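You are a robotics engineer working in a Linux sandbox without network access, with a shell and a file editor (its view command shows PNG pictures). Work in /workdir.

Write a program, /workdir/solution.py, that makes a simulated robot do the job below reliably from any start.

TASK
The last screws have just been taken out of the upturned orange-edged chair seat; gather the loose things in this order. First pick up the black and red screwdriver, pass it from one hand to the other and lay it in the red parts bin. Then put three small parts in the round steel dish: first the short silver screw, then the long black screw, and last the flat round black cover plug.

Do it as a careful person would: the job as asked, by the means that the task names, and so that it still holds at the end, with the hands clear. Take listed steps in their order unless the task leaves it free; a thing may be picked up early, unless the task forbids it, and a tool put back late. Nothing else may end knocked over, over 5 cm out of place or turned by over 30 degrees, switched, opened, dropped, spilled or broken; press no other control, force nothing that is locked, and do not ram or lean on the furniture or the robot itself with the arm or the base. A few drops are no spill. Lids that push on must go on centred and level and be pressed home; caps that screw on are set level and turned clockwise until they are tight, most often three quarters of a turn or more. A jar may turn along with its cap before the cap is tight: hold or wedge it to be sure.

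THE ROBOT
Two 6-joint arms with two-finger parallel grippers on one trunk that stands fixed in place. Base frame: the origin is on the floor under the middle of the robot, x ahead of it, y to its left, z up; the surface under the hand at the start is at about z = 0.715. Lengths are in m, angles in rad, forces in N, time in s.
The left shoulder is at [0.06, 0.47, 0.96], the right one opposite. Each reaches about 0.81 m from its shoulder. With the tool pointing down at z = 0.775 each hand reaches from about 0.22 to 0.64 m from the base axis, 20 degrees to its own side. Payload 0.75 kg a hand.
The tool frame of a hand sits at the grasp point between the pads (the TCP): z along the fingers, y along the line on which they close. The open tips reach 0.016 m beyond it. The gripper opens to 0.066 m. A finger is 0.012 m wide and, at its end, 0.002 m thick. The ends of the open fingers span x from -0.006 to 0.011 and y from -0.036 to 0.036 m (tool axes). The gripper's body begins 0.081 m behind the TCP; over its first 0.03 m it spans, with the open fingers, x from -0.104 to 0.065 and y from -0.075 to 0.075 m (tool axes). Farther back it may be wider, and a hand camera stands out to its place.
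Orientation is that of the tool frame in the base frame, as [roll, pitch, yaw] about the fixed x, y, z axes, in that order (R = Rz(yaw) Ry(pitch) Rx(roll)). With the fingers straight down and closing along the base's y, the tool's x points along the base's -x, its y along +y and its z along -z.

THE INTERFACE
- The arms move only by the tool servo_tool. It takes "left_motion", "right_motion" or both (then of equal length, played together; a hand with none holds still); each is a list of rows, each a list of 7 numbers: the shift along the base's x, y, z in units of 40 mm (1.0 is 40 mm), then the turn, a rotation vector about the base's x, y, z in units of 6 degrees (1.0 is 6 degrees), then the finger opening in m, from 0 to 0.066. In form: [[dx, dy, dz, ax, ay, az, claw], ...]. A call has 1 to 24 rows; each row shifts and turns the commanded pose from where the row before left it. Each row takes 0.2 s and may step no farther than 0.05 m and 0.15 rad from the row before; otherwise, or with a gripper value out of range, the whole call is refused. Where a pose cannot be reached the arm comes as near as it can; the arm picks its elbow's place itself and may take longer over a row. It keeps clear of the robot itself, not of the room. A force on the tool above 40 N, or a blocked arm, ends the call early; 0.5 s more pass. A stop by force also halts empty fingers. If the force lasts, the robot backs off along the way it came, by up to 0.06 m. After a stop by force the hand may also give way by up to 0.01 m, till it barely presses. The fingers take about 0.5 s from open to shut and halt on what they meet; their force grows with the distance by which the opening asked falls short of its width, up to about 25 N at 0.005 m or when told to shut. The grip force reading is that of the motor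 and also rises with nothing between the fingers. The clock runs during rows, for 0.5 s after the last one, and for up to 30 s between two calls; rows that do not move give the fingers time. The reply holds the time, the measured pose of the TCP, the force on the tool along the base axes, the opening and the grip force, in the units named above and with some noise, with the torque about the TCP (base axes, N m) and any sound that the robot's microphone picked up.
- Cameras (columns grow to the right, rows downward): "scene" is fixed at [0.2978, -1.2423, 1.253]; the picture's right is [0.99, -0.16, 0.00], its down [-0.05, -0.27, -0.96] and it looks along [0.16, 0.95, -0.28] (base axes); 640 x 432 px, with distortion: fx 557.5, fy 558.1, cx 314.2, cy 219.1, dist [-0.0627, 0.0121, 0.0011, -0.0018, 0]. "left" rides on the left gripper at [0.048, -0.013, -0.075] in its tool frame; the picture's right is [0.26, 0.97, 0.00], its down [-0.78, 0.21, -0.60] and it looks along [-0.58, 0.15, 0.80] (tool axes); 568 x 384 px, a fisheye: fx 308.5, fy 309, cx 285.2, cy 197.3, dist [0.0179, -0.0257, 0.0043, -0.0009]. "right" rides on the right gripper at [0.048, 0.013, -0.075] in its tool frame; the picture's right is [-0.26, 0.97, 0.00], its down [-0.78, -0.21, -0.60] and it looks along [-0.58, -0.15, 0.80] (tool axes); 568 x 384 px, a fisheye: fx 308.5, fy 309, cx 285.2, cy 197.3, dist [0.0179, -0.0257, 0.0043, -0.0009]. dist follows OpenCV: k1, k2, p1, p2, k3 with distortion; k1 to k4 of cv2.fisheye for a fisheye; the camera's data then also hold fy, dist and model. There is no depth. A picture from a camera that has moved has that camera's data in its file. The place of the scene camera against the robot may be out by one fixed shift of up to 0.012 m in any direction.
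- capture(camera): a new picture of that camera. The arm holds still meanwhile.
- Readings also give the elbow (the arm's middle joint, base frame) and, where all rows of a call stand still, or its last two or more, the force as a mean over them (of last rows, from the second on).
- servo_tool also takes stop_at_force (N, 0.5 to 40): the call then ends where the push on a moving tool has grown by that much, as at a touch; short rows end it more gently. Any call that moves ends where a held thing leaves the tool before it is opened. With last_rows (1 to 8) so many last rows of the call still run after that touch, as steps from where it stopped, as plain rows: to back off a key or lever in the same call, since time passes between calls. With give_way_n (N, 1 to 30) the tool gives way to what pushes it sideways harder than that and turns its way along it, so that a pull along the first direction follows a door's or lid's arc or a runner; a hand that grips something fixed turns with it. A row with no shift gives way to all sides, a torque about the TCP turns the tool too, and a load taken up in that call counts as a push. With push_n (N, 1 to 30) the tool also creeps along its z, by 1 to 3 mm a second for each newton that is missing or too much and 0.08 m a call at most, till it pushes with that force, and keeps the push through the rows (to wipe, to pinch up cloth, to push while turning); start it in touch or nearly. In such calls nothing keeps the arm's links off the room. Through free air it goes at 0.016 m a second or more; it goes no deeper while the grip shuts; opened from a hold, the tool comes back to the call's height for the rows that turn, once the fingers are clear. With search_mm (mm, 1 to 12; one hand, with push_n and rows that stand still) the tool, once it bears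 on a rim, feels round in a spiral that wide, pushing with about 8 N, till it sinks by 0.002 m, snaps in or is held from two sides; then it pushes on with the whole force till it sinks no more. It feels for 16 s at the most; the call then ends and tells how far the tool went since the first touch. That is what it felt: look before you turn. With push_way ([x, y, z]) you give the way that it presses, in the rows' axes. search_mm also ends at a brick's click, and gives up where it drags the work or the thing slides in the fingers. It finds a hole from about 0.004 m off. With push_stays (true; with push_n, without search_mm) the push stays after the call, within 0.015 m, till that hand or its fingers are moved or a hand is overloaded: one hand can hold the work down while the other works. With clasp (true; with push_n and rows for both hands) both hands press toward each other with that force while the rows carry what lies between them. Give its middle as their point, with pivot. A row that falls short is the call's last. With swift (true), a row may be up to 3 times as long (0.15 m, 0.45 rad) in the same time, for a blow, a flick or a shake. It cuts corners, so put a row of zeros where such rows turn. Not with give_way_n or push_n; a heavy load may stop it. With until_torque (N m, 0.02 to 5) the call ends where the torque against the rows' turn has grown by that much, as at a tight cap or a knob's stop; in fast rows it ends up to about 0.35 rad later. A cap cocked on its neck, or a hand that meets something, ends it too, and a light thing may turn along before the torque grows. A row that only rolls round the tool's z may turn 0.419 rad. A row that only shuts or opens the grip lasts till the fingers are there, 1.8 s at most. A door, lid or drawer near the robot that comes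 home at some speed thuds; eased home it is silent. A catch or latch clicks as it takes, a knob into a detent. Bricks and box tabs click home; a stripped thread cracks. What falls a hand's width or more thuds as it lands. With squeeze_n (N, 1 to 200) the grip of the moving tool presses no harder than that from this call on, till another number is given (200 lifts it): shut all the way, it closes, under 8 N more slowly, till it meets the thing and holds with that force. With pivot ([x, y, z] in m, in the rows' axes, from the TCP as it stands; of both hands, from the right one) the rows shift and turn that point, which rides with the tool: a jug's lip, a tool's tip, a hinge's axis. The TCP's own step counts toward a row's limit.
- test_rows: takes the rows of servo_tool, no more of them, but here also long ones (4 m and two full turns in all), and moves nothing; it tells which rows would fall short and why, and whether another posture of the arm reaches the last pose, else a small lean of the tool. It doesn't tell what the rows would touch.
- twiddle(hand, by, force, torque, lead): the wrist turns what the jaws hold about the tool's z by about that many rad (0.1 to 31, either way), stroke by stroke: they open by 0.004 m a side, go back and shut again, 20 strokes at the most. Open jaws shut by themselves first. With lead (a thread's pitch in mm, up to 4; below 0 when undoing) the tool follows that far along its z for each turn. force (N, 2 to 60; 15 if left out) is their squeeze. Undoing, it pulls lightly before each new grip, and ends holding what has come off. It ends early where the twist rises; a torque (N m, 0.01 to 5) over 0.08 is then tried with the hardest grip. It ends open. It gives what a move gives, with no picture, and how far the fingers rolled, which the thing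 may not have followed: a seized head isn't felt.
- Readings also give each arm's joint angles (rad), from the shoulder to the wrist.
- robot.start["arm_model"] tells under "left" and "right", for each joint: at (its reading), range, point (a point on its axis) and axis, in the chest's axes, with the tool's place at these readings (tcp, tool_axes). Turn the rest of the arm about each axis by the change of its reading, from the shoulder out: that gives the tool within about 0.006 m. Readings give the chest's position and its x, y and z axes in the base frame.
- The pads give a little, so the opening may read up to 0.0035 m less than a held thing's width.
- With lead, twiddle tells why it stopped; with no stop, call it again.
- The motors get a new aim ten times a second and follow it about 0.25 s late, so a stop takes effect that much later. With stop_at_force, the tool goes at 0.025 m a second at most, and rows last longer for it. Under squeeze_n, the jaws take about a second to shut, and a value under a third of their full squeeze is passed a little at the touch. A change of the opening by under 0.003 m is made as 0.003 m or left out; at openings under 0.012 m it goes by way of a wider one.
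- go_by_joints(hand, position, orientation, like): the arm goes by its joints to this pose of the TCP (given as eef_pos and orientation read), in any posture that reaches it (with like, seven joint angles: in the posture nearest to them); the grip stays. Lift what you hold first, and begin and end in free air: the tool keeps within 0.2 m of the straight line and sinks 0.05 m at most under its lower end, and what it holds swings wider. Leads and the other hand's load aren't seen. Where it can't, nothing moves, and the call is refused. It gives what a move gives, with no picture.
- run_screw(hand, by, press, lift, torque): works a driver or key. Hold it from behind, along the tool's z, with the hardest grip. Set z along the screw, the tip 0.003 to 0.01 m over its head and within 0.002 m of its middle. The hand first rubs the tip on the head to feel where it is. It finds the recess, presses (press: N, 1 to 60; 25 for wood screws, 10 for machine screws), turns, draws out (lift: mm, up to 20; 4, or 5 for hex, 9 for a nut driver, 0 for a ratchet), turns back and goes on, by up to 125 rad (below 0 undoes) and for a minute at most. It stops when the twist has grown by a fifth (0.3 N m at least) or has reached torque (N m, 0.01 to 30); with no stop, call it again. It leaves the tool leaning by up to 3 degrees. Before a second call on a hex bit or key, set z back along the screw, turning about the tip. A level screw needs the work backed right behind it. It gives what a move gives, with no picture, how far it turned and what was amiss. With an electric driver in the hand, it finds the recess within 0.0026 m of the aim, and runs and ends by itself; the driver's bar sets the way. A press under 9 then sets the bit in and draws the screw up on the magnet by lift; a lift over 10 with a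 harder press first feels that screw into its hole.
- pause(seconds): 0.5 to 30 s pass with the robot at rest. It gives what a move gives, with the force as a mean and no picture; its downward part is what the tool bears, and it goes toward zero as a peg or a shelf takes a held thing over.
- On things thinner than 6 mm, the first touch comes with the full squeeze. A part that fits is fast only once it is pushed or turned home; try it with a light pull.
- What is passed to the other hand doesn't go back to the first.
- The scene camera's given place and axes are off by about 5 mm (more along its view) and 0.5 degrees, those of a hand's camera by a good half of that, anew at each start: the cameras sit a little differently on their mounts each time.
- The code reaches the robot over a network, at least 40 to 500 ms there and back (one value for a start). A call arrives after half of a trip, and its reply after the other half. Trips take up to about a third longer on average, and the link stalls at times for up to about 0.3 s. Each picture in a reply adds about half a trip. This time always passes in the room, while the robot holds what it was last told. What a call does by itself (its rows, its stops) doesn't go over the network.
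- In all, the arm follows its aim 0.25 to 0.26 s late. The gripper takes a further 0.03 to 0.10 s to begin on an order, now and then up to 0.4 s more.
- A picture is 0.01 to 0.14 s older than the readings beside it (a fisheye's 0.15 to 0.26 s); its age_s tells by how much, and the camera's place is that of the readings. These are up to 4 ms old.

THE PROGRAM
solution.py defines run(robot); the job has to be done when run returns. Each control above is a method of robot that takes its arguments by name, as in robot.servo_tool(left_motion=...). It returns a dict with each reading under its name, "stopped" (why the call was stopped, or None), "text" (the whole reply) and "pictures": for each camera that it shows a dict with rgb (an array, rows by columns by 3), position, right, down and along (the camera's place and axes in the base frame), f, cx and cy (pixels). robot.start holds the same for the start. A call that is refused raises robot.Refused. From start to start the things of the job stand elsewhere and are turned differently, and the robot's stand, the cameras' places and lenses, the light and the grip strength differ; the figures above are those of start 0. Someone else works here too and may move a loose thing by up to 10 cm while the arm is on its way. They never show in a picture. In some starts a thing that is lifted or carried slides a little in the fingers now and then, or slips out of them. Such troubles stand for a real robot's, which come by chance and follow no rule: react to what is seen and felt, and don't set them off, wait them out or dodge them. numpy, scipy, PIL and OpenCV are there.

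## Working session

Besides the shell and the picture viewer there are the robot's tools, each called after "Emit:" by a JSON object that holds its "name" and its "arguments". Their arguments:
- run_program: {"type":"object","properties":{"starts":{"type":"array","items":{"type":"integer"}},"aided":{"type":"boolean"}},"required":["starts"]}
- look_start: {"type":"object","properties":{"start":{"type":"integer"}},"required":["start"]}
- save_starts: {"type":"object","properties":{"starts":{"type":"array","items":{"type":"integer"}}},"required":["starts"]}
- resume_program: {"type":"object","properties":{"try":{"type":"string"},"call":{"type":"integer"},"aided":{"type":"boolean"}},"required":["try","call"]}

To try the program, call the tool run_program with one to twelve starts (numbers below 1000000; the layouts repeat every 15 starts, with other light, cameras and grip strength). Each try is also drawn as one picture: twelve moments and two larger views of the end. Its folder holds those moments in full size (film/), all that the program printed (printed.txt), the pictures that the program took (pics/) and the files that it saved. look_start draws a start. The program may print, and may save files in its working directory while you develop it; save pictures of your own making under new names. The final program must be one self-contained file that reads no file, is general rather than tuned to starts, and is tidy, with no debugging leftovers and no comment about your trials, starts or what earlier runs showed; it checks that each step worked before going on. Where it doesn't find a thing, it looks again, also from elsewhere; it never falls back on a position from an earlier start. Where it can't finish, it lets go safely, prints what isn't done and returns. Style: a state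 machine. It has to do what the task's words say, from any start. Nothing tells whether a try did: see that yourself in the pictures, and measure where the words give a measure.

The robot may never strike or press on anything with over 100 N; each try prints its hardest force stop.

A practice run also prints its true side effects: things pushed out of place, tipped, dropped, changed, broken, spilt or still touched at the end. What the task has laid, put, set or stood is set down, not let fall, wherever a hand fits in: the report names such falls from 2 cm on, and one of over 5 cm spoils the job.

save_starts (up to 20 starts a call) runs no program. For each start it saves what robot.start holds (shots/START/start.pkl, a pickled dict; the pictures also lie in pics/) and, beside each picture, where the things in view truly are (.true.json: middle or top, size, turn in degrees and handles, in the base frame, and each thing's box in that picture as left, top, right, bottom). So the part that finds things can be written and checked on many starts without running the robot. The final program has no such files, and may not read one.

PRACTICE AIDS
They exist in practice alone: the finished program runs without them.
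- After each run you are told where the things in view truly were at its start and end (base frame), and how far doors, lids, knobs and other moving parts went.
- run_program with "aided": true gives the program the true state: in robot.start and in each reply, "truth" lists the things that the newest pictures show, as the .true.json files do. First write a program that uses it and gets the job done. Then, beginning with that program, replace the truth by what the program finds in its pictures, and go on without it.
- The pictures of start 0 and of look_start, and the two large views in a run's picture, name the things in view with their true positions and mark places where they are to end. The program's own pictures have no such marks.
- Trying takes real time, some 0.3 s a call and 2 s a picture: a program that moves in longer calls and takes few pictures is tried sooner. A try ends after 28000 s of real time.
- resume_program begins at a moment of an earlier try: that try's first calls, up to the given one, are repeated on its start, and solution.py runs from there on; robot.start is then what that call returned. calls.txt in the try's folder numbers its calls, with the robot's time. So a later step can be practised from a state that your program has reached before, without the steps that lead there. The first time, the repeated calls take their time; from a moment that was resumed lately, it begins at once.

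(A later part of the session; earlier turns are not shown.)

View /workdir/dev/m_scene0.png

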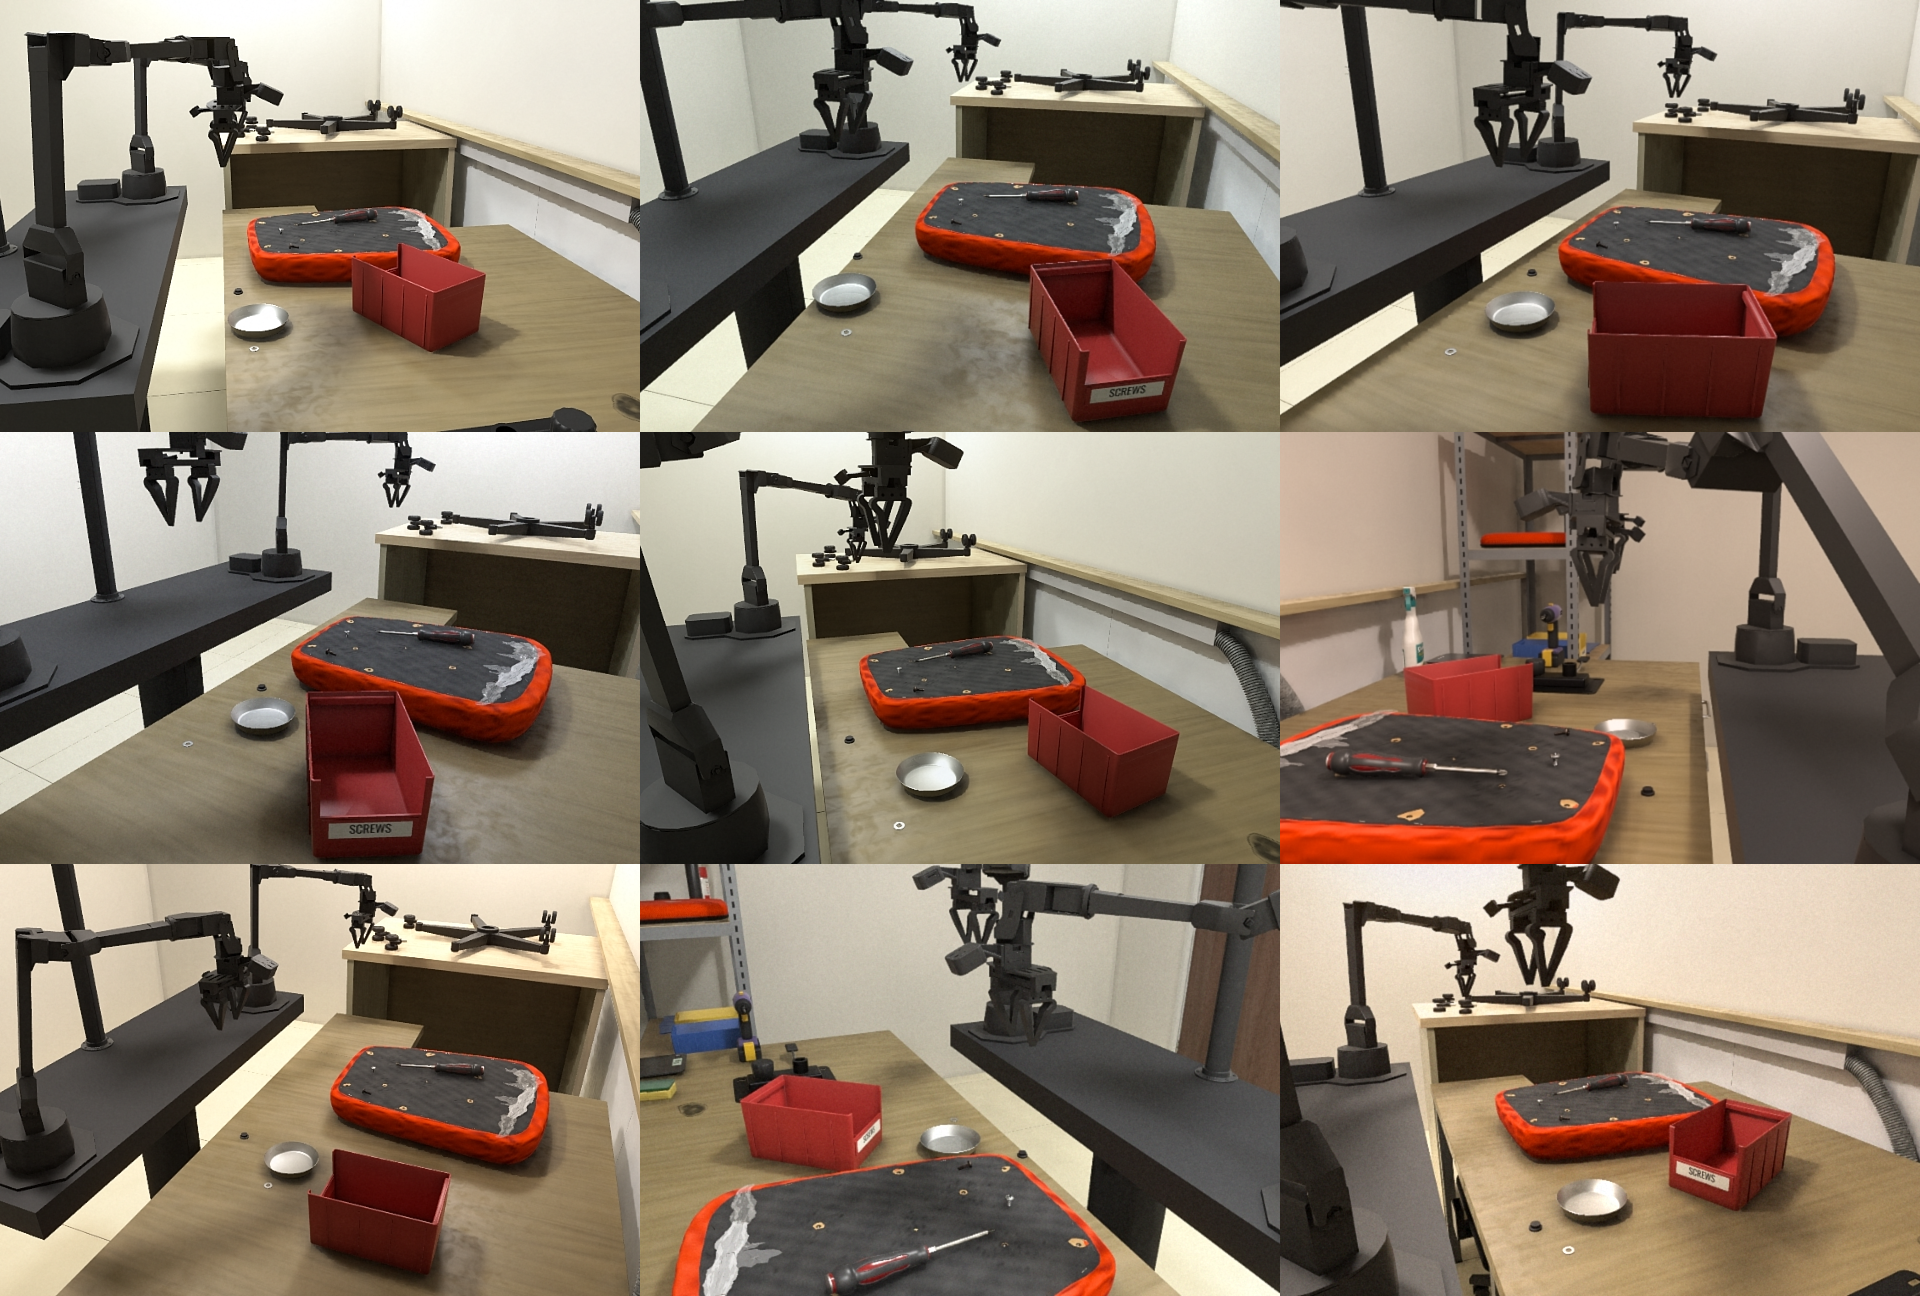

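View /workdir/dev/m_right0.png

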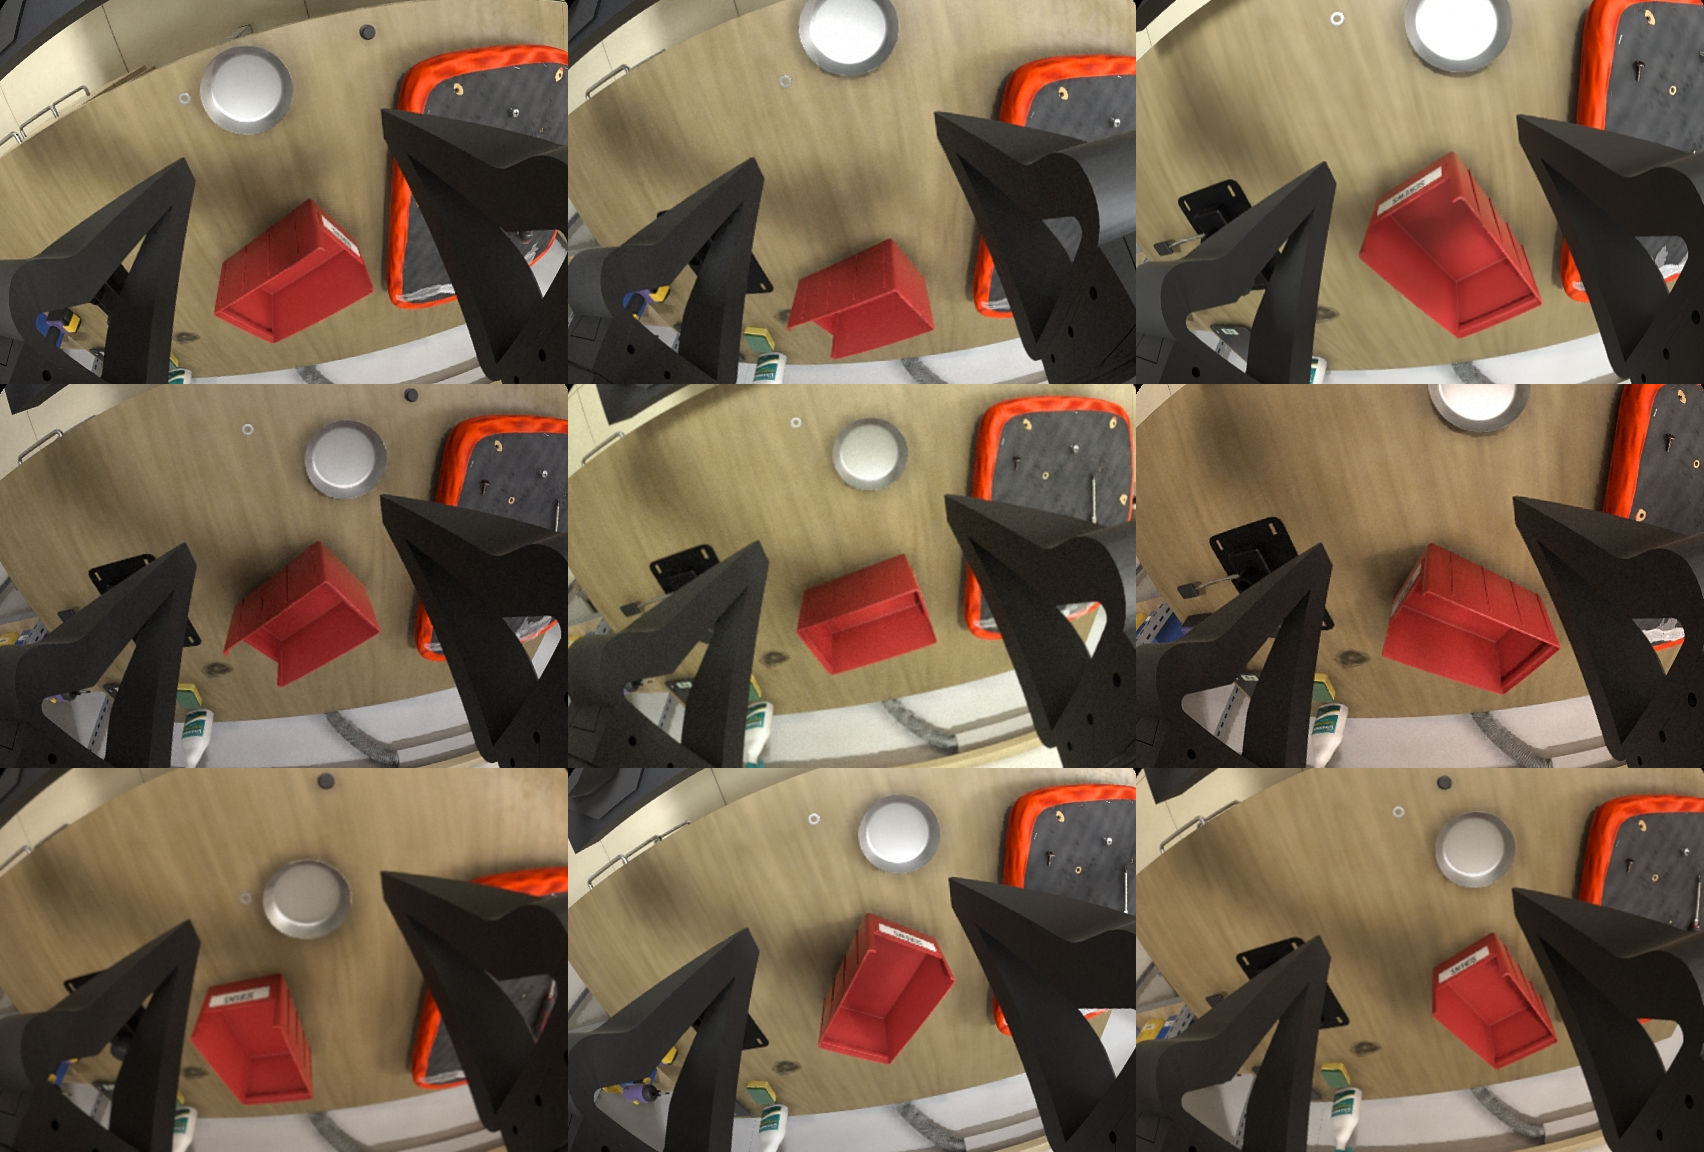

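```bash
cd /workdir; python3 -c "
import pickle,numpy as np,cv2
from PIL import Image
def g(s,c): return pickle.load(open(f'shots/{s}/start.pkl','rb'))['pictures'][c]['rgb']
def z(im,x,y,w,h,k): return cv2.resize(im[y:y+h,x:x+w],None,fx=k,fy=k,interpolation=cv2.INTER_CUBIC)
def gam(im): return (255*(im/255.)**0.55).astype(np.uint8)
a=np.hstack([gam(z(g(2,'scene'),170,10,160,160,4)),gam(z(g(8,'scene'),190,0,160,160,4)),gam(z(g(4,'scene'),180,0,160,160,4))])
b=z(g(5,'scene'),20,280,384,110,5)
Image.fromarray(np.vstack([a,b])).save('dev/z.png')
"
```

```text
(no output)
```

View /workdir/dev/z.png

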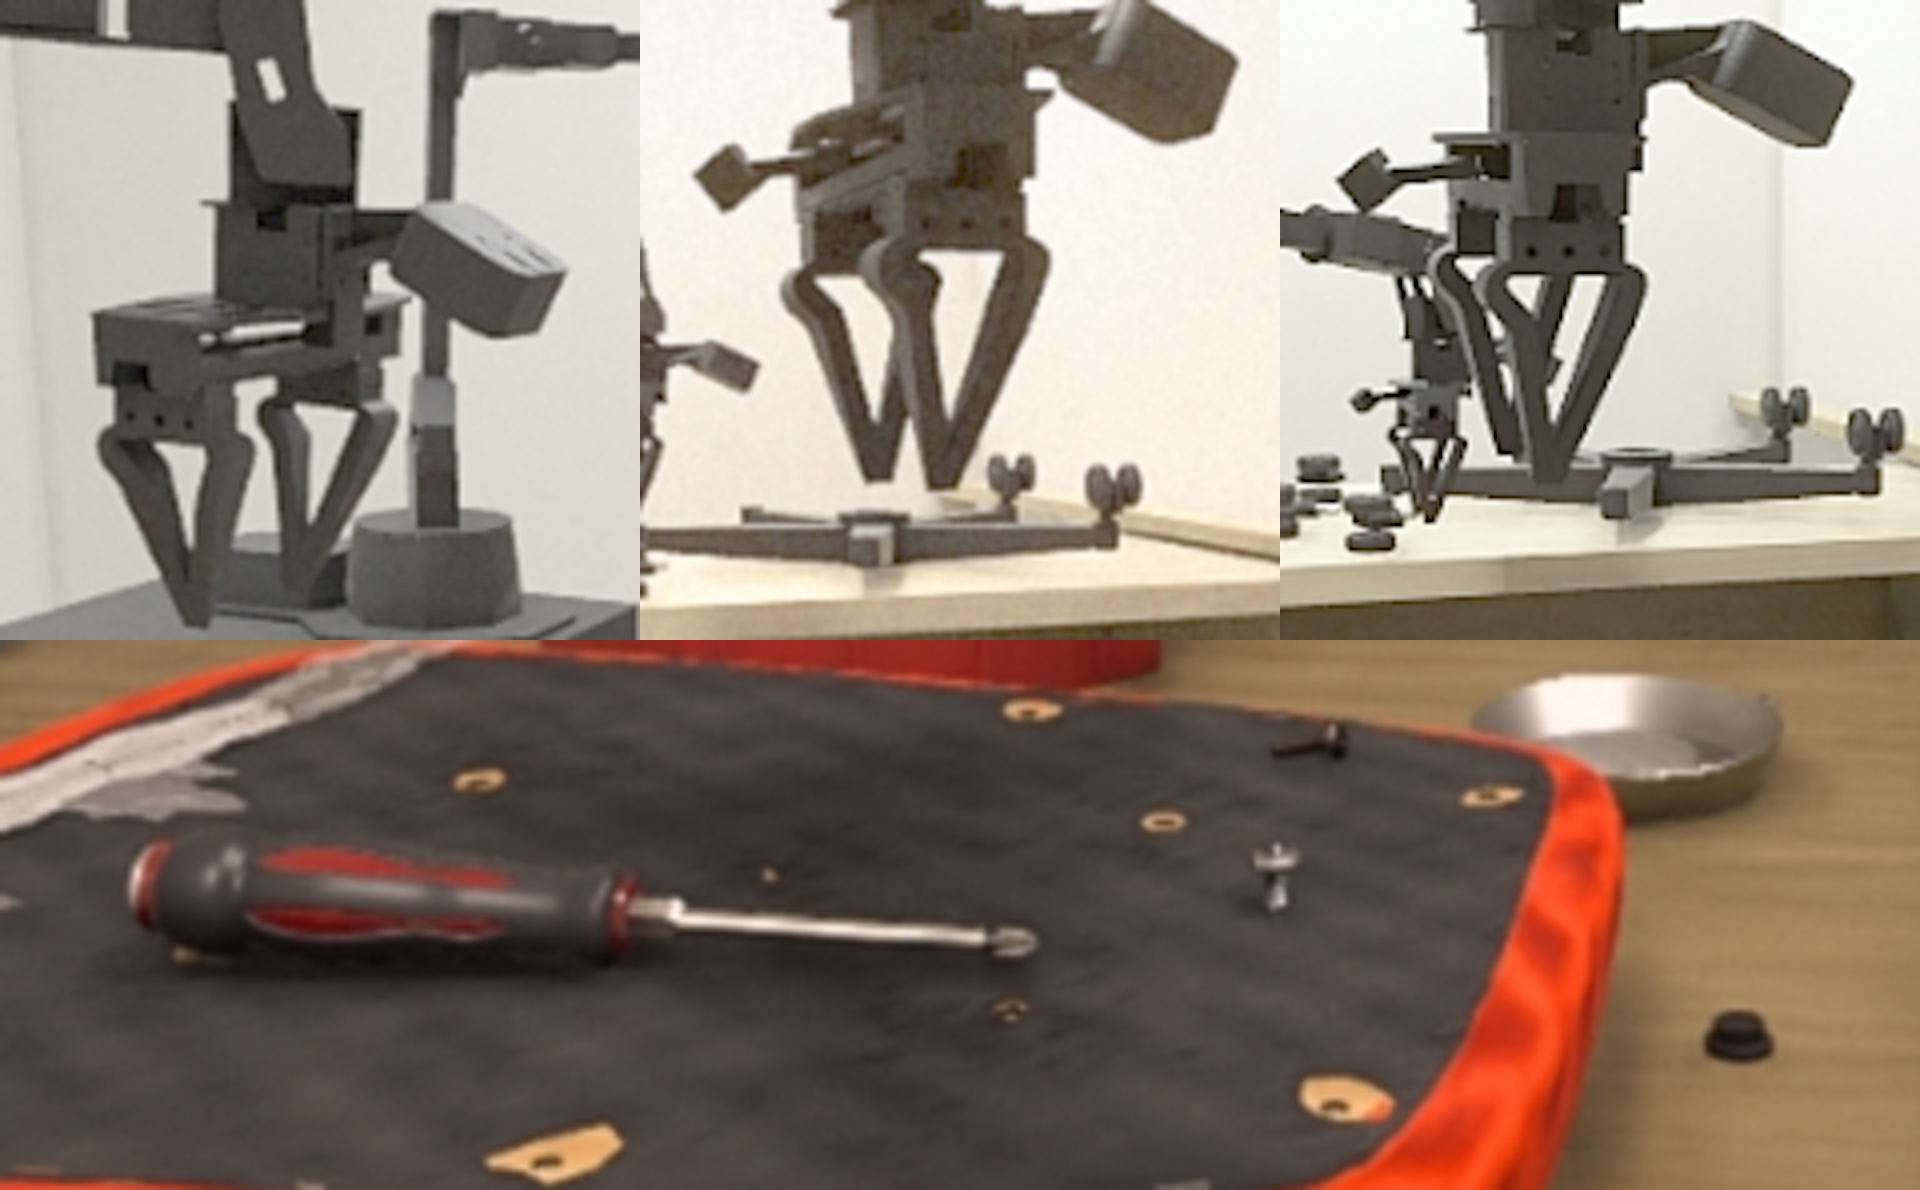

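```bash
cd /workdir; cat > solution.py <<'E'
import numpy as np, pickle, time
from scipy.spatial.transform import Rotation as Rot
DOWN=np.array([[-1,0,0],[0,1,0],[0,0,-1.]])
def run(robot):
    log=[]
    S={'r':robot.start}
    cmd={h:[np.array(robot.start[h+'_eef_pos']),Rot.from_euler('xyz',robot.start[h+'_orientation']).as_matrix()] for h in('left','right')}
    def rec(tag,r):
        log.append((tag,r,{h:[c.copy() for c in cmd[h]] for h in cmd})); S['r']=r
    rec('start',robot.start)
    def go(h,p,R,g=0.066):
        p=np.array(p,float); d=p-cmd[h][0]; w=Rot.from_matrix(R@cmd[h][1].T).as_rotvec()
        n=int(max(1,np.ceil(np.linalg.norm(d)/0.04),np.ceil(np.linalg.norm(w)/0.12)))
        rows=[list(d/n/0.04)+list(np.degrees(w)/n/6)+[g]]*n
        t=time.time()
        r=robot.servo_tool(**{h+'_motion':rows})
        cmd[h]=[p,R]
        Rm=Rot.from_euler('xyz',r[h+'_orientation']).as_matrix()
        print(h,p,'err',np.round((np.array(r[h+'_eef_pos'])-p)*1000,1),np.round(np.degrees(Rot.from_matrix(Rm@R.T).as_rotvec()),2),r[h+'_contact_force'],r['stopped'],list(r['pictures']),r['time'],round(time.time()-t,2))
        rec('go',r); return r
    def cap(c):
        t=time.time(); r=robot.capture(camera=c); rec('cap',r); print('cap',round(time.time()-t,2)); return r
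    def ori(yaw,tilt): return Rot.from_euler('z',yaw,degrees=True).as_matrix()@Rot.from_euler('y',-tilt,degrees=True).as_matrix()@DOWN
    r=go('left',[0.36,0.3,1.03],ori(0,0)); print(r['text']); print(r.keys())
    r=cap('left'); print(r['text']); print(r.keys())
    for p,y,t in [([0.40,0.2,1.0],0,-20),([0.40,0.2,0.92],0,0),([0.44,0.15,0.88],-30,0),([0.44,0.15,0.85],-30,0),([0.463,0.05,0.87],0,0),([0.55,0.22,0.90],0,0),([0.65,0.22,0.90],0,15)]:
        go('left',p,ori(y,t)); cap('left')
    cap('scene')
    go('left',[0.4,0.3,1.0],ori(0,0),0.02); cap('left')
    go('left',[0.4,0.3,1.0],ori(0,0),0.0); cap('left')
    for p,y,t in [([0.33,-0.2,1.05],0,-25),([0.55,-0.25,1.05],0,-15),([0.33,-0.2,0.85],0,0),([0.32,-0.06,0.85],45,0),([0.32,-0.05,0.79],45,0)]:
        go('right',p,ori(y,t)); cap('right')
    cap('scene')
    go('right',[0.32,-0.1,0.95],ori(0,0))
    pickle.dump(log,open('log.pkl','wb'))
E
```

```text
(no output)
```

Emit:
{"name": "run_program", "arguments": {"starts": [0], "aided": true}}

```text
start 0: the program ran to its end; ended at 42 s after 33 calls; force stops 0; side effects: none; picture: runs/002_start0/film.png
truly, at the start (base frame, m): cross-head screwdriver middle [0.61, 0.218, 0.808], turned -172.0 degrees; parts bin middle [0.678, -0.238, 0.777], turned -153.0 degrees; short screw middle [0.444, 0.15, 0.802], turned -90.0 degrees; parts dish middle [0.358, -0.21, 0.727], turned 178.0 degrees; long screw middle [0.463, 0.03, 0.8], turned -90.0 degrees; cover plug middle [0.323, -0.032, 0.719], turned -94.0 degrees; front left wheel pair middle [0.45, 0.868, 0.964], turned to 0.0 degrees (shut 0.0, open 360.0); castor middle [0.473, 0.884, 0.965], turned -70.0 degrees; front right wheel pair middle [0.366, 0.982, 0.964], turned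 to 0.0 degrees (shut 0.0, open 360.0); castor middle [0.393, 0.975, 0.965], turned -120.0 degrees; washer middle [0.344, -0.3, 0.716], turned -90.0 degrees; front right castor hole middle [0.687, 0.853, 0.981], turned to 0.0 degrees (shut 0.0, open 360.0)
truly, at the end (base frame, m): cross-head screwdriver middle [0.61, 0.218, 0.808], turned -172.0 degrees; parts bin middle [0.678, -0.238, 0.777], turned -153.0 degrees; short screw middle [0.444, 0.15, 0.802], turned -90.0 degrees; parts dish middle [0.358, -0.21, 0.727], turned 178.0 degrees; long screw middle [0.463, 0.03, 0.8], turned -90.0 degrees; cover plug middle [0.323, -0.032, 0.719], turned -94.0 degrees; front right armrest hole middle [0.402, 0.054, 0.787], slid to -0.0 (shut 0.0, open 0.0); washer middle [0.344, -0.3, 0.716], turned -90.0 degrees; chair seat middle [0.628, 0.16, 0.763], turned -90.0 degrees
truly, parts that move: front left wheel pair turns from 0 (shut) to 360 (open) degrees: 0 at the start, 0 to 0 on the way, 0 at the end; front right wheel pair turns from 0 (shut) to 360 (open) degrees: 0 at the start, 0 to 0 on the way, 0 at the end; front right castor hole turns from 0 (shut) to 360 (open) degrees: 0 at the start, 0 to 0 on the way, 0 at the end; front left armrest hole slides from 0 (shut) to 0 (open) mm: -0 at the start, -0 to -0 on the way, -0 at the end; front right armrest hole slides from 0 (shut) to 0 (open) mm: -0 at the start, -0 to -0 on the way, -0 at the end; front right plate hole slides from 0 (shut) to 0 (open) mm: -0 at the start, -0 to -0 on the way, -0 at the end; front left plate hole slides from 0 (shut) to 0 (open) mm: -0 at the start, -0 to -0 on the way, -0 at the end; swivel seat turns from 0 (shut) to 360 (open) degrees: 0 at the start, 0 to 0 on the way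, 0 at the end
.066
right_gripper_force: 0.0
right_joint angles: [0.876, 0.126, 0.0, 1.41, 0.0, 1.616, 0.874]
right_elbow: [0.1219, -0.3962, 1.2501]
left joints allow a turn about the tool's z of: [3.491, -2.443]
chest position: [-0.0, -0.0, 0.9602]
chest axes: [[1.0, 0.0, 0.0], [0.0, 1.0, 0.0], [0.0, 0.0, 1.0]]
dict_keys(['stopped', 'text', 'time', 'left_eef_pos', 'left_orientation', 'left_contact_force', 'left_ft_torque', 'left_finger_gap', 'left_gripper_force', 'left_joint angles', 'left_elbow', 'right_eef_pos', 'right_orientation', 'right_contact_force', 'right_ft_torque', 'right_finger_gap', 'right_gripper_force', 'right_joint angles', 'right_elbow', "left joints allow a turn about the tool's z of", 'chest position', 'chest axes', 'truth', 'pictures'])
cap 2.39
taken
dict_keys(['stopped', 'text', 'taken', 'truth', 'pictures'])
left [0.4 0.2 1. ] err [ 0.3  5.7 -0.8] [ 0.84 -0.69 -0.09] [-15.1, 11.1, -5.9] None [] 4.9 1.47
cap 1.06
left [0.4  0.2  0.92] err [-2.1  1.2 -9.6] [ 2.21  1.72 -0.07] [15.0, -11.5, -1.7] None [] 7.1 1.87
cap 1.12
left [0.44 0.15 0.88] err [-1.5  3.   1.3] [ 0.73 -0.42  0.29] [-13.3, 11.3, -1.2] None [] 9.7 1.63
cap 1.11
left [0.44 0.15 0.85] err [0.2 1.4 6.2] [ 0.51 -0.56  0.17] [2.7, -1.6, 6.1] None [] 11.4 1.3
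cap 1.48
left [0.463 0.05  0.87 ] err [-1.3  3.  -1.4] [ 1.12 -0.4  -0.2 ] [-21.3, 22.2, -2.2] None [] 14.0 1.77
cap 1.15
left [0.55 0.22 0.9 ] err [ -2.8   1.5 -22.4] [ 1.81  1.49 -0.  ] [24.8, -12.8, -2.0] None [] 16.6 1.94
cap 1.39
left [0.65 0.22 0.9 ] err [-4.  -0.2 -0.2] [ 0.48 -0.18  0.04] [-16.1, 7.8, -1.8] None [] 18.8 1.38
cap 1.05
cap 1.03
left [0.4 0.3 1. ] err [ 6.9  0.  -4.1] [ 1.41 -0.11  0.09] [14.6, -6.3, 0.5] None [] 22.6 2.26
cap 1.09
left [0.4 0.3 1. ] err [ 2.7  0.5 -6.3] [1.29 0.69 0.08] [10.9, -6.1, -2.2] None [] 24.8 1.38
cap 1.04
right [ 0.33 -0.2   1.05] err [-2.6 -0.1  2.2] [ 0.29 -0.71 -0.34] [-15.1, -9.9, -8.3] None [] 27.2 1.58
cap 1.07
right [ 0.55 -0.25  1.05] err [-79.3  17.8  -2. ] [ 0.2   3.96 -0.27] [-26.0, -12.7, -11.2] None [] 29.7 1.7
cap 1.07
right [ 0.33 -0.2   0.85] err [-78.2  14.2  -1.1] [-0.36  3.9  -0.36] [8.2, 10.9, -2.4] None [] 32.9 2.5
cap 1.06
right [ 0.32 -0.06  0.85] err [-79.6  11.5   0.8] [-2.15  3.12 -0.7 ] [-8.4, -16.3, 0.5] None [] 35.9 1.94
cap 0.93
right [ 0.32 -0.05  0.79] err [-78.2   9.7   2.5] [-2.64  3.2  -0.52] [-5.3, -15.5, 2.0] None [] 37.9 1.22
cap 0.93
cap 0.99
right [ 0.32 -0.1   0.95] err [-78.7  15.6 -13.7] [-1.25  3.78  0.48] [3.1, 6.1, -5.1] None [] 41.5 2.14
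```

```bash
cd /workdir; ls runs/002_start0 runs/002_start0/pics | head -70; head -40 runs/002_start0/printed.txt; cat runs/002_start0/calls.txt | head -8; cat > dev/util.py <<'E'
import numpy as np, cv2, pickle
from PIL import Image
def montage(ims,cols,path,labels=None):
    h=max(i.shape[0] for i in ims); w=max(i.shape[1] for i in ims)
    rows=(len(ims)+cols-1)//cols
    M=np.zeros((rows*h,cols*w,3),np.uint8)
    for k,i in enumerate(ims):
        if i.ndim==2: i=np.dstack([i]*3)
        i=np.ascontiguousarray(i).copy()
        if labels: cv2.putText(i,str(labels[k]),(3,14),0,0.45,(0,255,255),1)
        M[k//cols*h:k//cols*h+i.shape[0],k%cols*w:k%cols*w+i.shape[1]]=i
    Image.fromarray(M).save(path)
E
python3 -c "
import sys; sys.path.insert(0,'dev')
from util import *
L=pickle.load(open('runs/002_start0/log.pkl','rb'))
ims=[p['rgb'] for t,r,c in L[1:] for n,p in r['pictures'].items() if n!='scene']
montage(ims[:15],3,'dev/m.png')
print([r['text'] for t,r,c in L if t=='go'][11])
"
```

```text
runs/002_start0:
calls.txt
film
film.png
log.pkl
pics
printed.txt
solution.py

runs/002_start0/pics:
000_left.json
000_left.png
000_right.json
000_right.png
000_scene.json
000_scene.png
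002_left.json
002_left.png
004_left.json
004_left.png
007_left.json
007_left.png
009_left.json
009_left.png
012_left.json
012_left.png
014_left.json
014_left.png
017_left.json
017_left.png
019_left.json
019_left.png
020_scene.json
020_scene.png
022_left.json
022_left.png
024_left.json
024_left.png
027_right.json
027_right.png
029_right.json
029_right.png
032_right.json
032_right.png
034_right.json
034_right.png
036_right.json
036_right.png
038_scene.json
038_scene.png
left [0.36 0.3  1.03] err [-1.9  4.   0.7] [ 0.61 -0.17  0.32] [-11.3, 5.4, -6.5] None [] 2.8 2.59
time: 2.8
left_eef_pos: [0.3581, 0.304, 1.0307]
left_orientation: [3.131, 0.003, -3.136]
left_contact_force: [-11.3, 5.4, -6.5]
left_ft_torque: [-0.25, -0.35, -0.01]
left_finger_gap: 0.066
left_gripper_force: 0.0
left_joint angles: [0.515, -0.054, 0.0, 1.733, -0.01, 1.464, 0.52]
left_elbow: [0.0979, 0.449, 1.263]
right_eef_pos: [0.3125, -0.1672, 1.0613]
right_orientation: [-3.133, -0.005, -3.14]
right_contact_force: [-0.6, -0.3, 1.4]
right_ft_torque: [-0.09, -0.02, 0.02]
right_finger_gap: 0.066
right_gripper_force: 0.0
right_joint angles: [0.876, 0.126, 0.0, 1.41, 0.0, 1.616, 0.874]
right_elbow: [0.1219, -0.3962, 1.2501]
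left joints allow a turn about the tool's z of: [3.491, -2.443]
chest position: [-0.0, -0.0, 0.9602]
chest axes: [[1.0, 0.0, 0.0], [0.0, 1.0, 0.0], [0.0, 0.0, 1.0]]
dict_keys(['stopped', 'text', 'time', 'left_eef_pos', 'left_orientation', 'left_contact_force', 'left_ft_torque', 'left_finger_gap', 'left_gripper_force', 'left_joint angles', 'left_elbow', 'right_eef_pos', 'right_orientation', 'right_contact_force', 'right_ft_torque', 'right_finger_gap', 'right_gripper_force', 'right_joint angles', 'right_elbow', "left joints allow a turn about the tool's z of", 'chest position', 'chest axes', 'truth', 'pictures'])
cap 2.39
taken
dict_keys(['stopped', 'text', 'taken', 'truth', 'pictures'])
left [0.4 0.2 1. ] err [ 0.3  5.7 -0.8] [ 0.84 -0.69 -0.09] [-15.1, 11.1, -5.9] None [] 4.9 1.47
cap 1.06
left [0.4  0.2  0.92] err [-2.1  1.2 -9.6] [ 2.21  1.72 -0.07] [15.0, -11.5, -1.7] None [] 7.1 1.87
cap 1.12
left [0.44 0.15 0.88] err [-1.5  3.   1.3] [ 0.73 -0.42  0.29] [-13.3, 11.3, -1.2] None [] 9.7 1.63
cap 1.11
left [0.44 0.15 0.85] err [0.2 1.4 6.2] [ 0.51 -0.56  0.17] [2.7, -1.6, 6.1] None [] 11.4 1.3
cap 1.48
left [0.463 0.05  0.87 ] err [-1.3  3.  -1.4] [ 1.12 -0.4  -0.2 ] [-21.3, 22.2, -2.2] None [] 14.0 1.77
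cap 1.15
left [0.55 0.22 0.9 ] err [ -2.8   1.5 -22.4] [ 1.81  1.49 -0.  ] [24.8, -12.8, -2.0] None [] 16.6 1.94
cap 1.39
left [0.65 0.22 0.9 ] err [-4.  -0.2 -0.2] [ 0.48 -0.18  0.04] [-16.1, 7.8, -1.8] None [] 18.8 1.38
cap 1.05
cap 1.03
1 2.8 s servo_tool
2 3.2 s capture
3 4.9 s servo_tool
4 5.3 s capture
5 7.1 s servo_tool
6 7.5 s capture
7 9.7 s servo_tool
8 10.1 s capture
time: 29.7
left_eef_pos: [0.4026, 0.301, 0.9939]
left_orientation: [3.119, -0.014, -3.138]
left_contact_force: [8.9, -5.7, -1.1]
left_ft_torque: [-0.13, -0.35, 0.04]
left_finger_gap: 0.0
left_gripper_force: 18.8
left_joint angles: [0.466, 0.11, 0.0, 1.656, -0.014, 1.398, 0.469]
left_elbow: [0.142, 0.429, 1.2521]
right_eef_pos: [0.4707, -0.2322, 1.048]
right_orientation: [3.138, -0.331, 3.138]
right_contact_force: [-26.0, -12.7, -11.2]
right_ft_torque: [0.23, -0.11, -0.05]
right_finger_gap: 0.066
right_gripper_force: 0.0
right_joint angles: [0.463, 0.749, 0.0, 0.49, 0.185, 2.192, 0.552]
right_elbow: [0.282, -0.36, 1.139]
right hand out of reach, approached as far as the arm can: row 4 (row 4: joint 5 at its end (1 is at the shoulder); short by 0.004 m and 0.0 rad)
right joints allow a turn about the tool's z of: [2.443, -3.491]
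chest position: [-0.0, -0.0, 0.9602]
chest axes: [[1.0, 0.0, 0.0], [0.0, 1.0, 0.0], [0.0, 0.0, 1.0]]
```

View /workdir/dev/m.png

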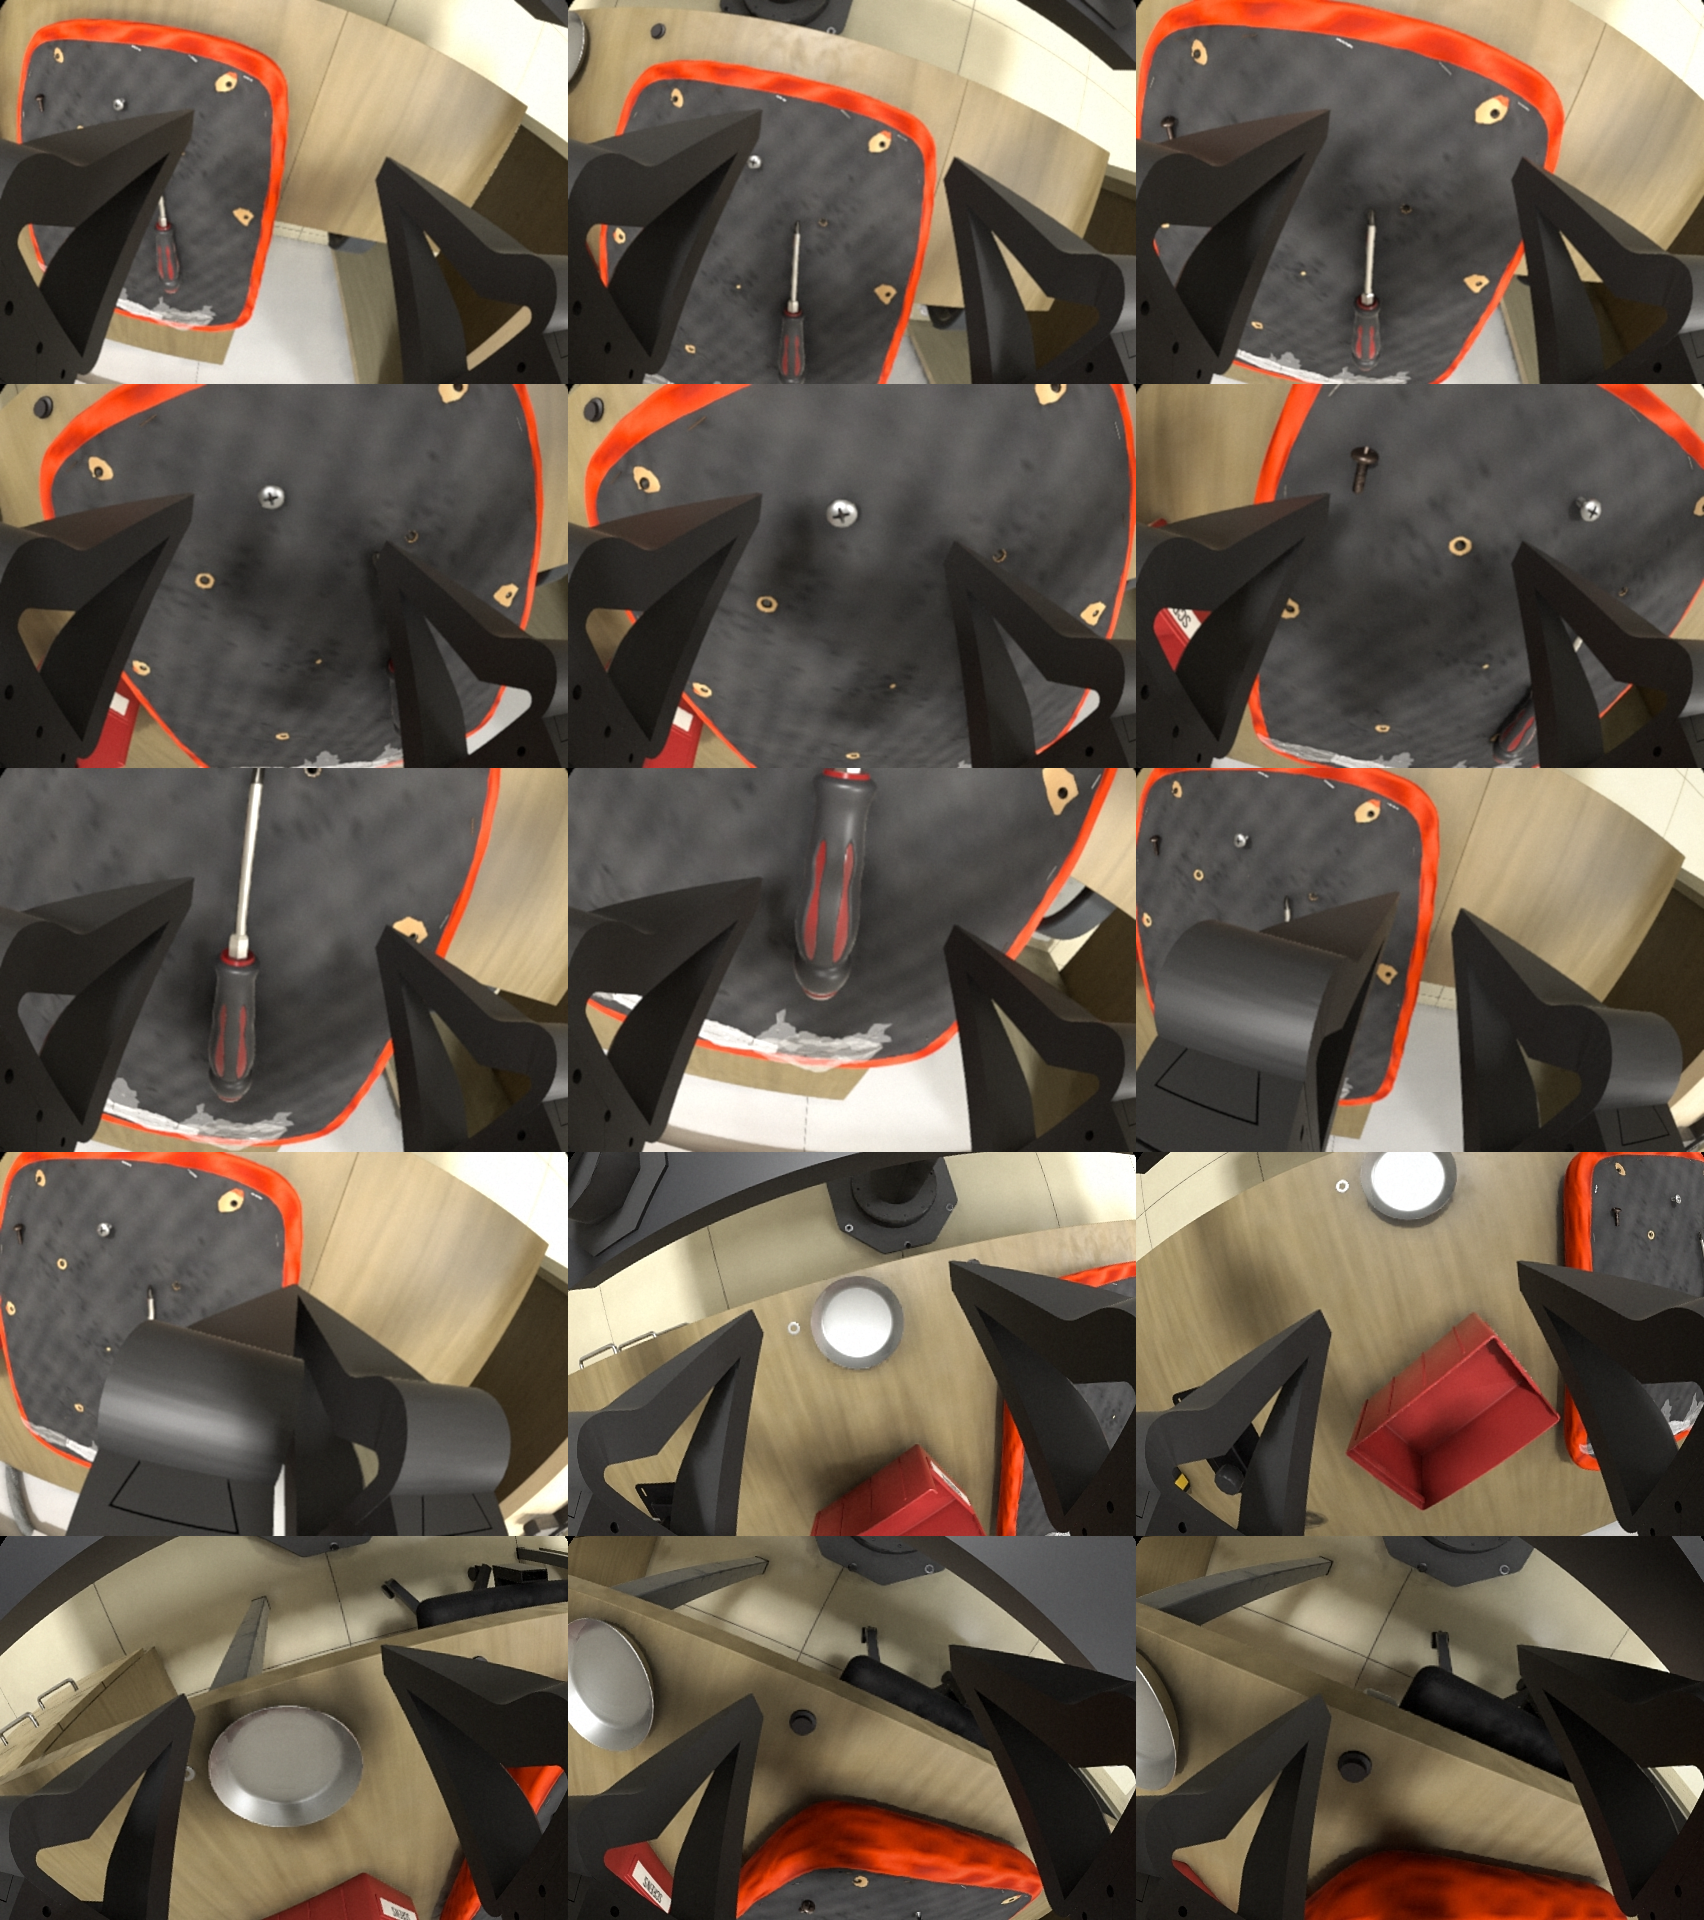

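```bash
cd /workdir; cat >> dev/util.py <<'E'
from scipy.spatial.transform import Rotation as Rot
def camR(p): 
    M=np.array([p['right'],p['down'],p['along']]).T
    u,s,v=np.linalg.svd(M); return u@v
def proj_c(p,X):
    X=np.atleast_2d(X); d=p['dist']
    if p['model']=='fisheye':
        r=np.hypot(X[:,0],X[:,1])+1e-12; t=np.arctan2(r,X[:,2]); td=t*(1+d[0]*t**2+d[1]*t**4+d[2]*t**6+d[3]*t**8)
        x=X[:,0]*td/r; y=X[:,1]*td/r
    else:
        a=X[:,0]/X[:,2]; b=X[:,1]/X[:,2]; r2=a*a+b*b; k=1+d[0]*r2+d[1]*r2**2+d[4]*r2**3
        x=a*k+2*d[2]*a*b+d[3]*(r2+2*a*a); y=b*k+d[2]*(r2+2*b*b)+2*d[3]*a*b
    return np.c_[p['f']*x+p['cx'],p['fy']*y+p['cy']]
def proj(p,X): return proj_c(p,(np.atleast_2d(X)-p['position'])@camR(p))
E
python3 -c "
import sys; sys.path.insert(0,'dev')
from util import *
L=pickle.load(open('runs/002_start0/log.pkl','rb'))
for t,r,c in L[1:]:
  if t=='go': last=r; continue
  for n,p in r['pictures'].items():
    print(n,p['position'],p['age_s'])
    if n!='scene':
      R=Rot.from_euler('xyz',last[n+'_orientation']).as_matrix()
      print('   mount',np.round(R.T@(p['position']-last[n+'_eef_pos']),4),np.round(R.T@p['along'],3))
    for th in r['truth']:
      if 'box' in th and th['name'] in ('short screw','long screw','cover plug','washer','parts dish'):
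        b=th['box']; print('   ',th['name'],b,np.round(np.array([b[0]+b[2],b[1]+b[3]])/2-proj(p,th['centre'])[0],1))
print(L[4][1]['truth'])
"
```

```text
left [0.3094 0.2885 1.1048] 0.207
   mount [ 0.0486 -0.0144 -0.0744] [-0.576  0.15   0.803]
left [0.3806 0.1908 1.0856] 0.2
   mount [ 0.0472 -0.0137 -0.0752] [-0.575  0.15   0.804]
left [0.3516 0.1859 0.9849] 0.204
   mount [ 0.0485 -0.0125 -0.0736] [-0.58   0.149  0.801]
left [0.391  0.1648 0.9553] 0.193
   mount [ 0.0471 -0.0122 -0.0742] [-0.576  0.15   0.803]
left [0.3915 0.1636 0.9285] 0.197
   mount [ 0.048  -0.0127 -0.0727] [-0.576  0.151  0.803]
left [0.4135 0.0382 0.9427] 0.213
   mount [ 0.0476 -0.0135 -0.0747] [-0.575  0.153  0.804]
left [0.5016 0.2075 0.9533] 0.205
   mount [ 0.0476 -0.0116 -0.0749] [-0.576  0.151  0.803]
left [0.5808 0.2069 0.9572] 0.195
   mount [ 0.0479 -0.0124 -0.0726] [-0.576  0.153  0.803]
scene [ 0.2978 -1.2423  1.253 ] 0.092
left [0.3568 0.2863 1.0679] 0.204
   mount [ 0.05   -0.0118 -0.0724] [-0.568  0.154  0.808]
left [0.3557 0.2861 1.0682] 0.204
   mount [ 0.0479 -0.0127 -0.0742] [-0.575  0.152  0.804]
right [ 0.3147 -0.1882  1.1417] 0.188
   mount [ 0.0484  0.0123 -0.0763] [-0.571 -0.155  0.806]
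right [ 0.4493 -0.22    1.1407] 0.176
   mount [ 0.0504  0.0124 -0.0807] [-0.593 -0.144  0.792]
right [ 0.2078 -0.1726  0.9268] 0.194
   mount [ 0.0493  0.0124 -0.0748] [-0.576 -0.153  0.803]
right [ 0.2013 -0.0699  0.9296] 0.175
   mount [ 0.048   0.0129 -0.0757] [-0.576 -0.15   0.803]
right [ 0.2021 -0.0611  0.8703] 0.175
   mount [ 0.0484  0.0135 -0.0744] [-0.576 -0.151  0.803]
scene [ 0.2978 -1.2423  1.253 ] 0.095
[{'name': 'cross-head screwdriver', 'centre': [0.61, 0.218, 0.808], 'size': [0.234, 0.033, 0.033], 'yaw': -172.0, 'tilt': 3, 'foot_top_z': [0.785, 0.83]}, {'name': 'parts bin', 'centre': [0.678, -0.238, 0.777], 'size': [0.15, 0.235, 0.125], 'yaw': -153.0, 'tilt': 0, 'foot_top_z': [0.715, 0.84], 'handles': [[0.626, -0.136, 0.78]]}, {'name': 'short screw', 'centre': [0.444, 0.15, 0.802], 'size': [0.014, 0.014, 0.016], 'yaw': -90.0, 'tilt': 0, 'foot_top_z': [0.795, 0.81]}, {'name': 'parts dish', 'centre': [0.358, -0.21, 0.727], 'size': [0.124, 0.121, 0.023], 'yaw': 178.0, 'tilt': 0, 'foot_top_z': [0.715, 0.738]}, {'name': 'long screw', 'centre': [0.463, 0.03, 0.8], 'size': [0.014, 0.014, 0.024], 'yaw': -90.0, 'tilt': 78, 'foot_top_z': [0.79, 0.809]}, {'name': 'cover plug', 'centre': [0.323, -0.032, 0.719], 'size': [0.022, 0.022, 0.009], 'yaw': -94.0, 'tilt': 0, 'foot_top_z': [0.715, 0.724]}, {'name': 'chair seat', 'centre': [0.628, 0.16, 0.763], 'size': [0.443, 0.542, 0.095], 'yaw': -90.0, 'tilt': 0, 'foot_top_z': [0.715, 0.81]}, {'name': 'washer', 'centre': [0.344, -0.3, 0.716], 'size': [0.018, 0.018, 0.002], 'yaw': -90.0, 'tilt': 0, 'foot_top_z': [0.715, 0.717]}]
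```

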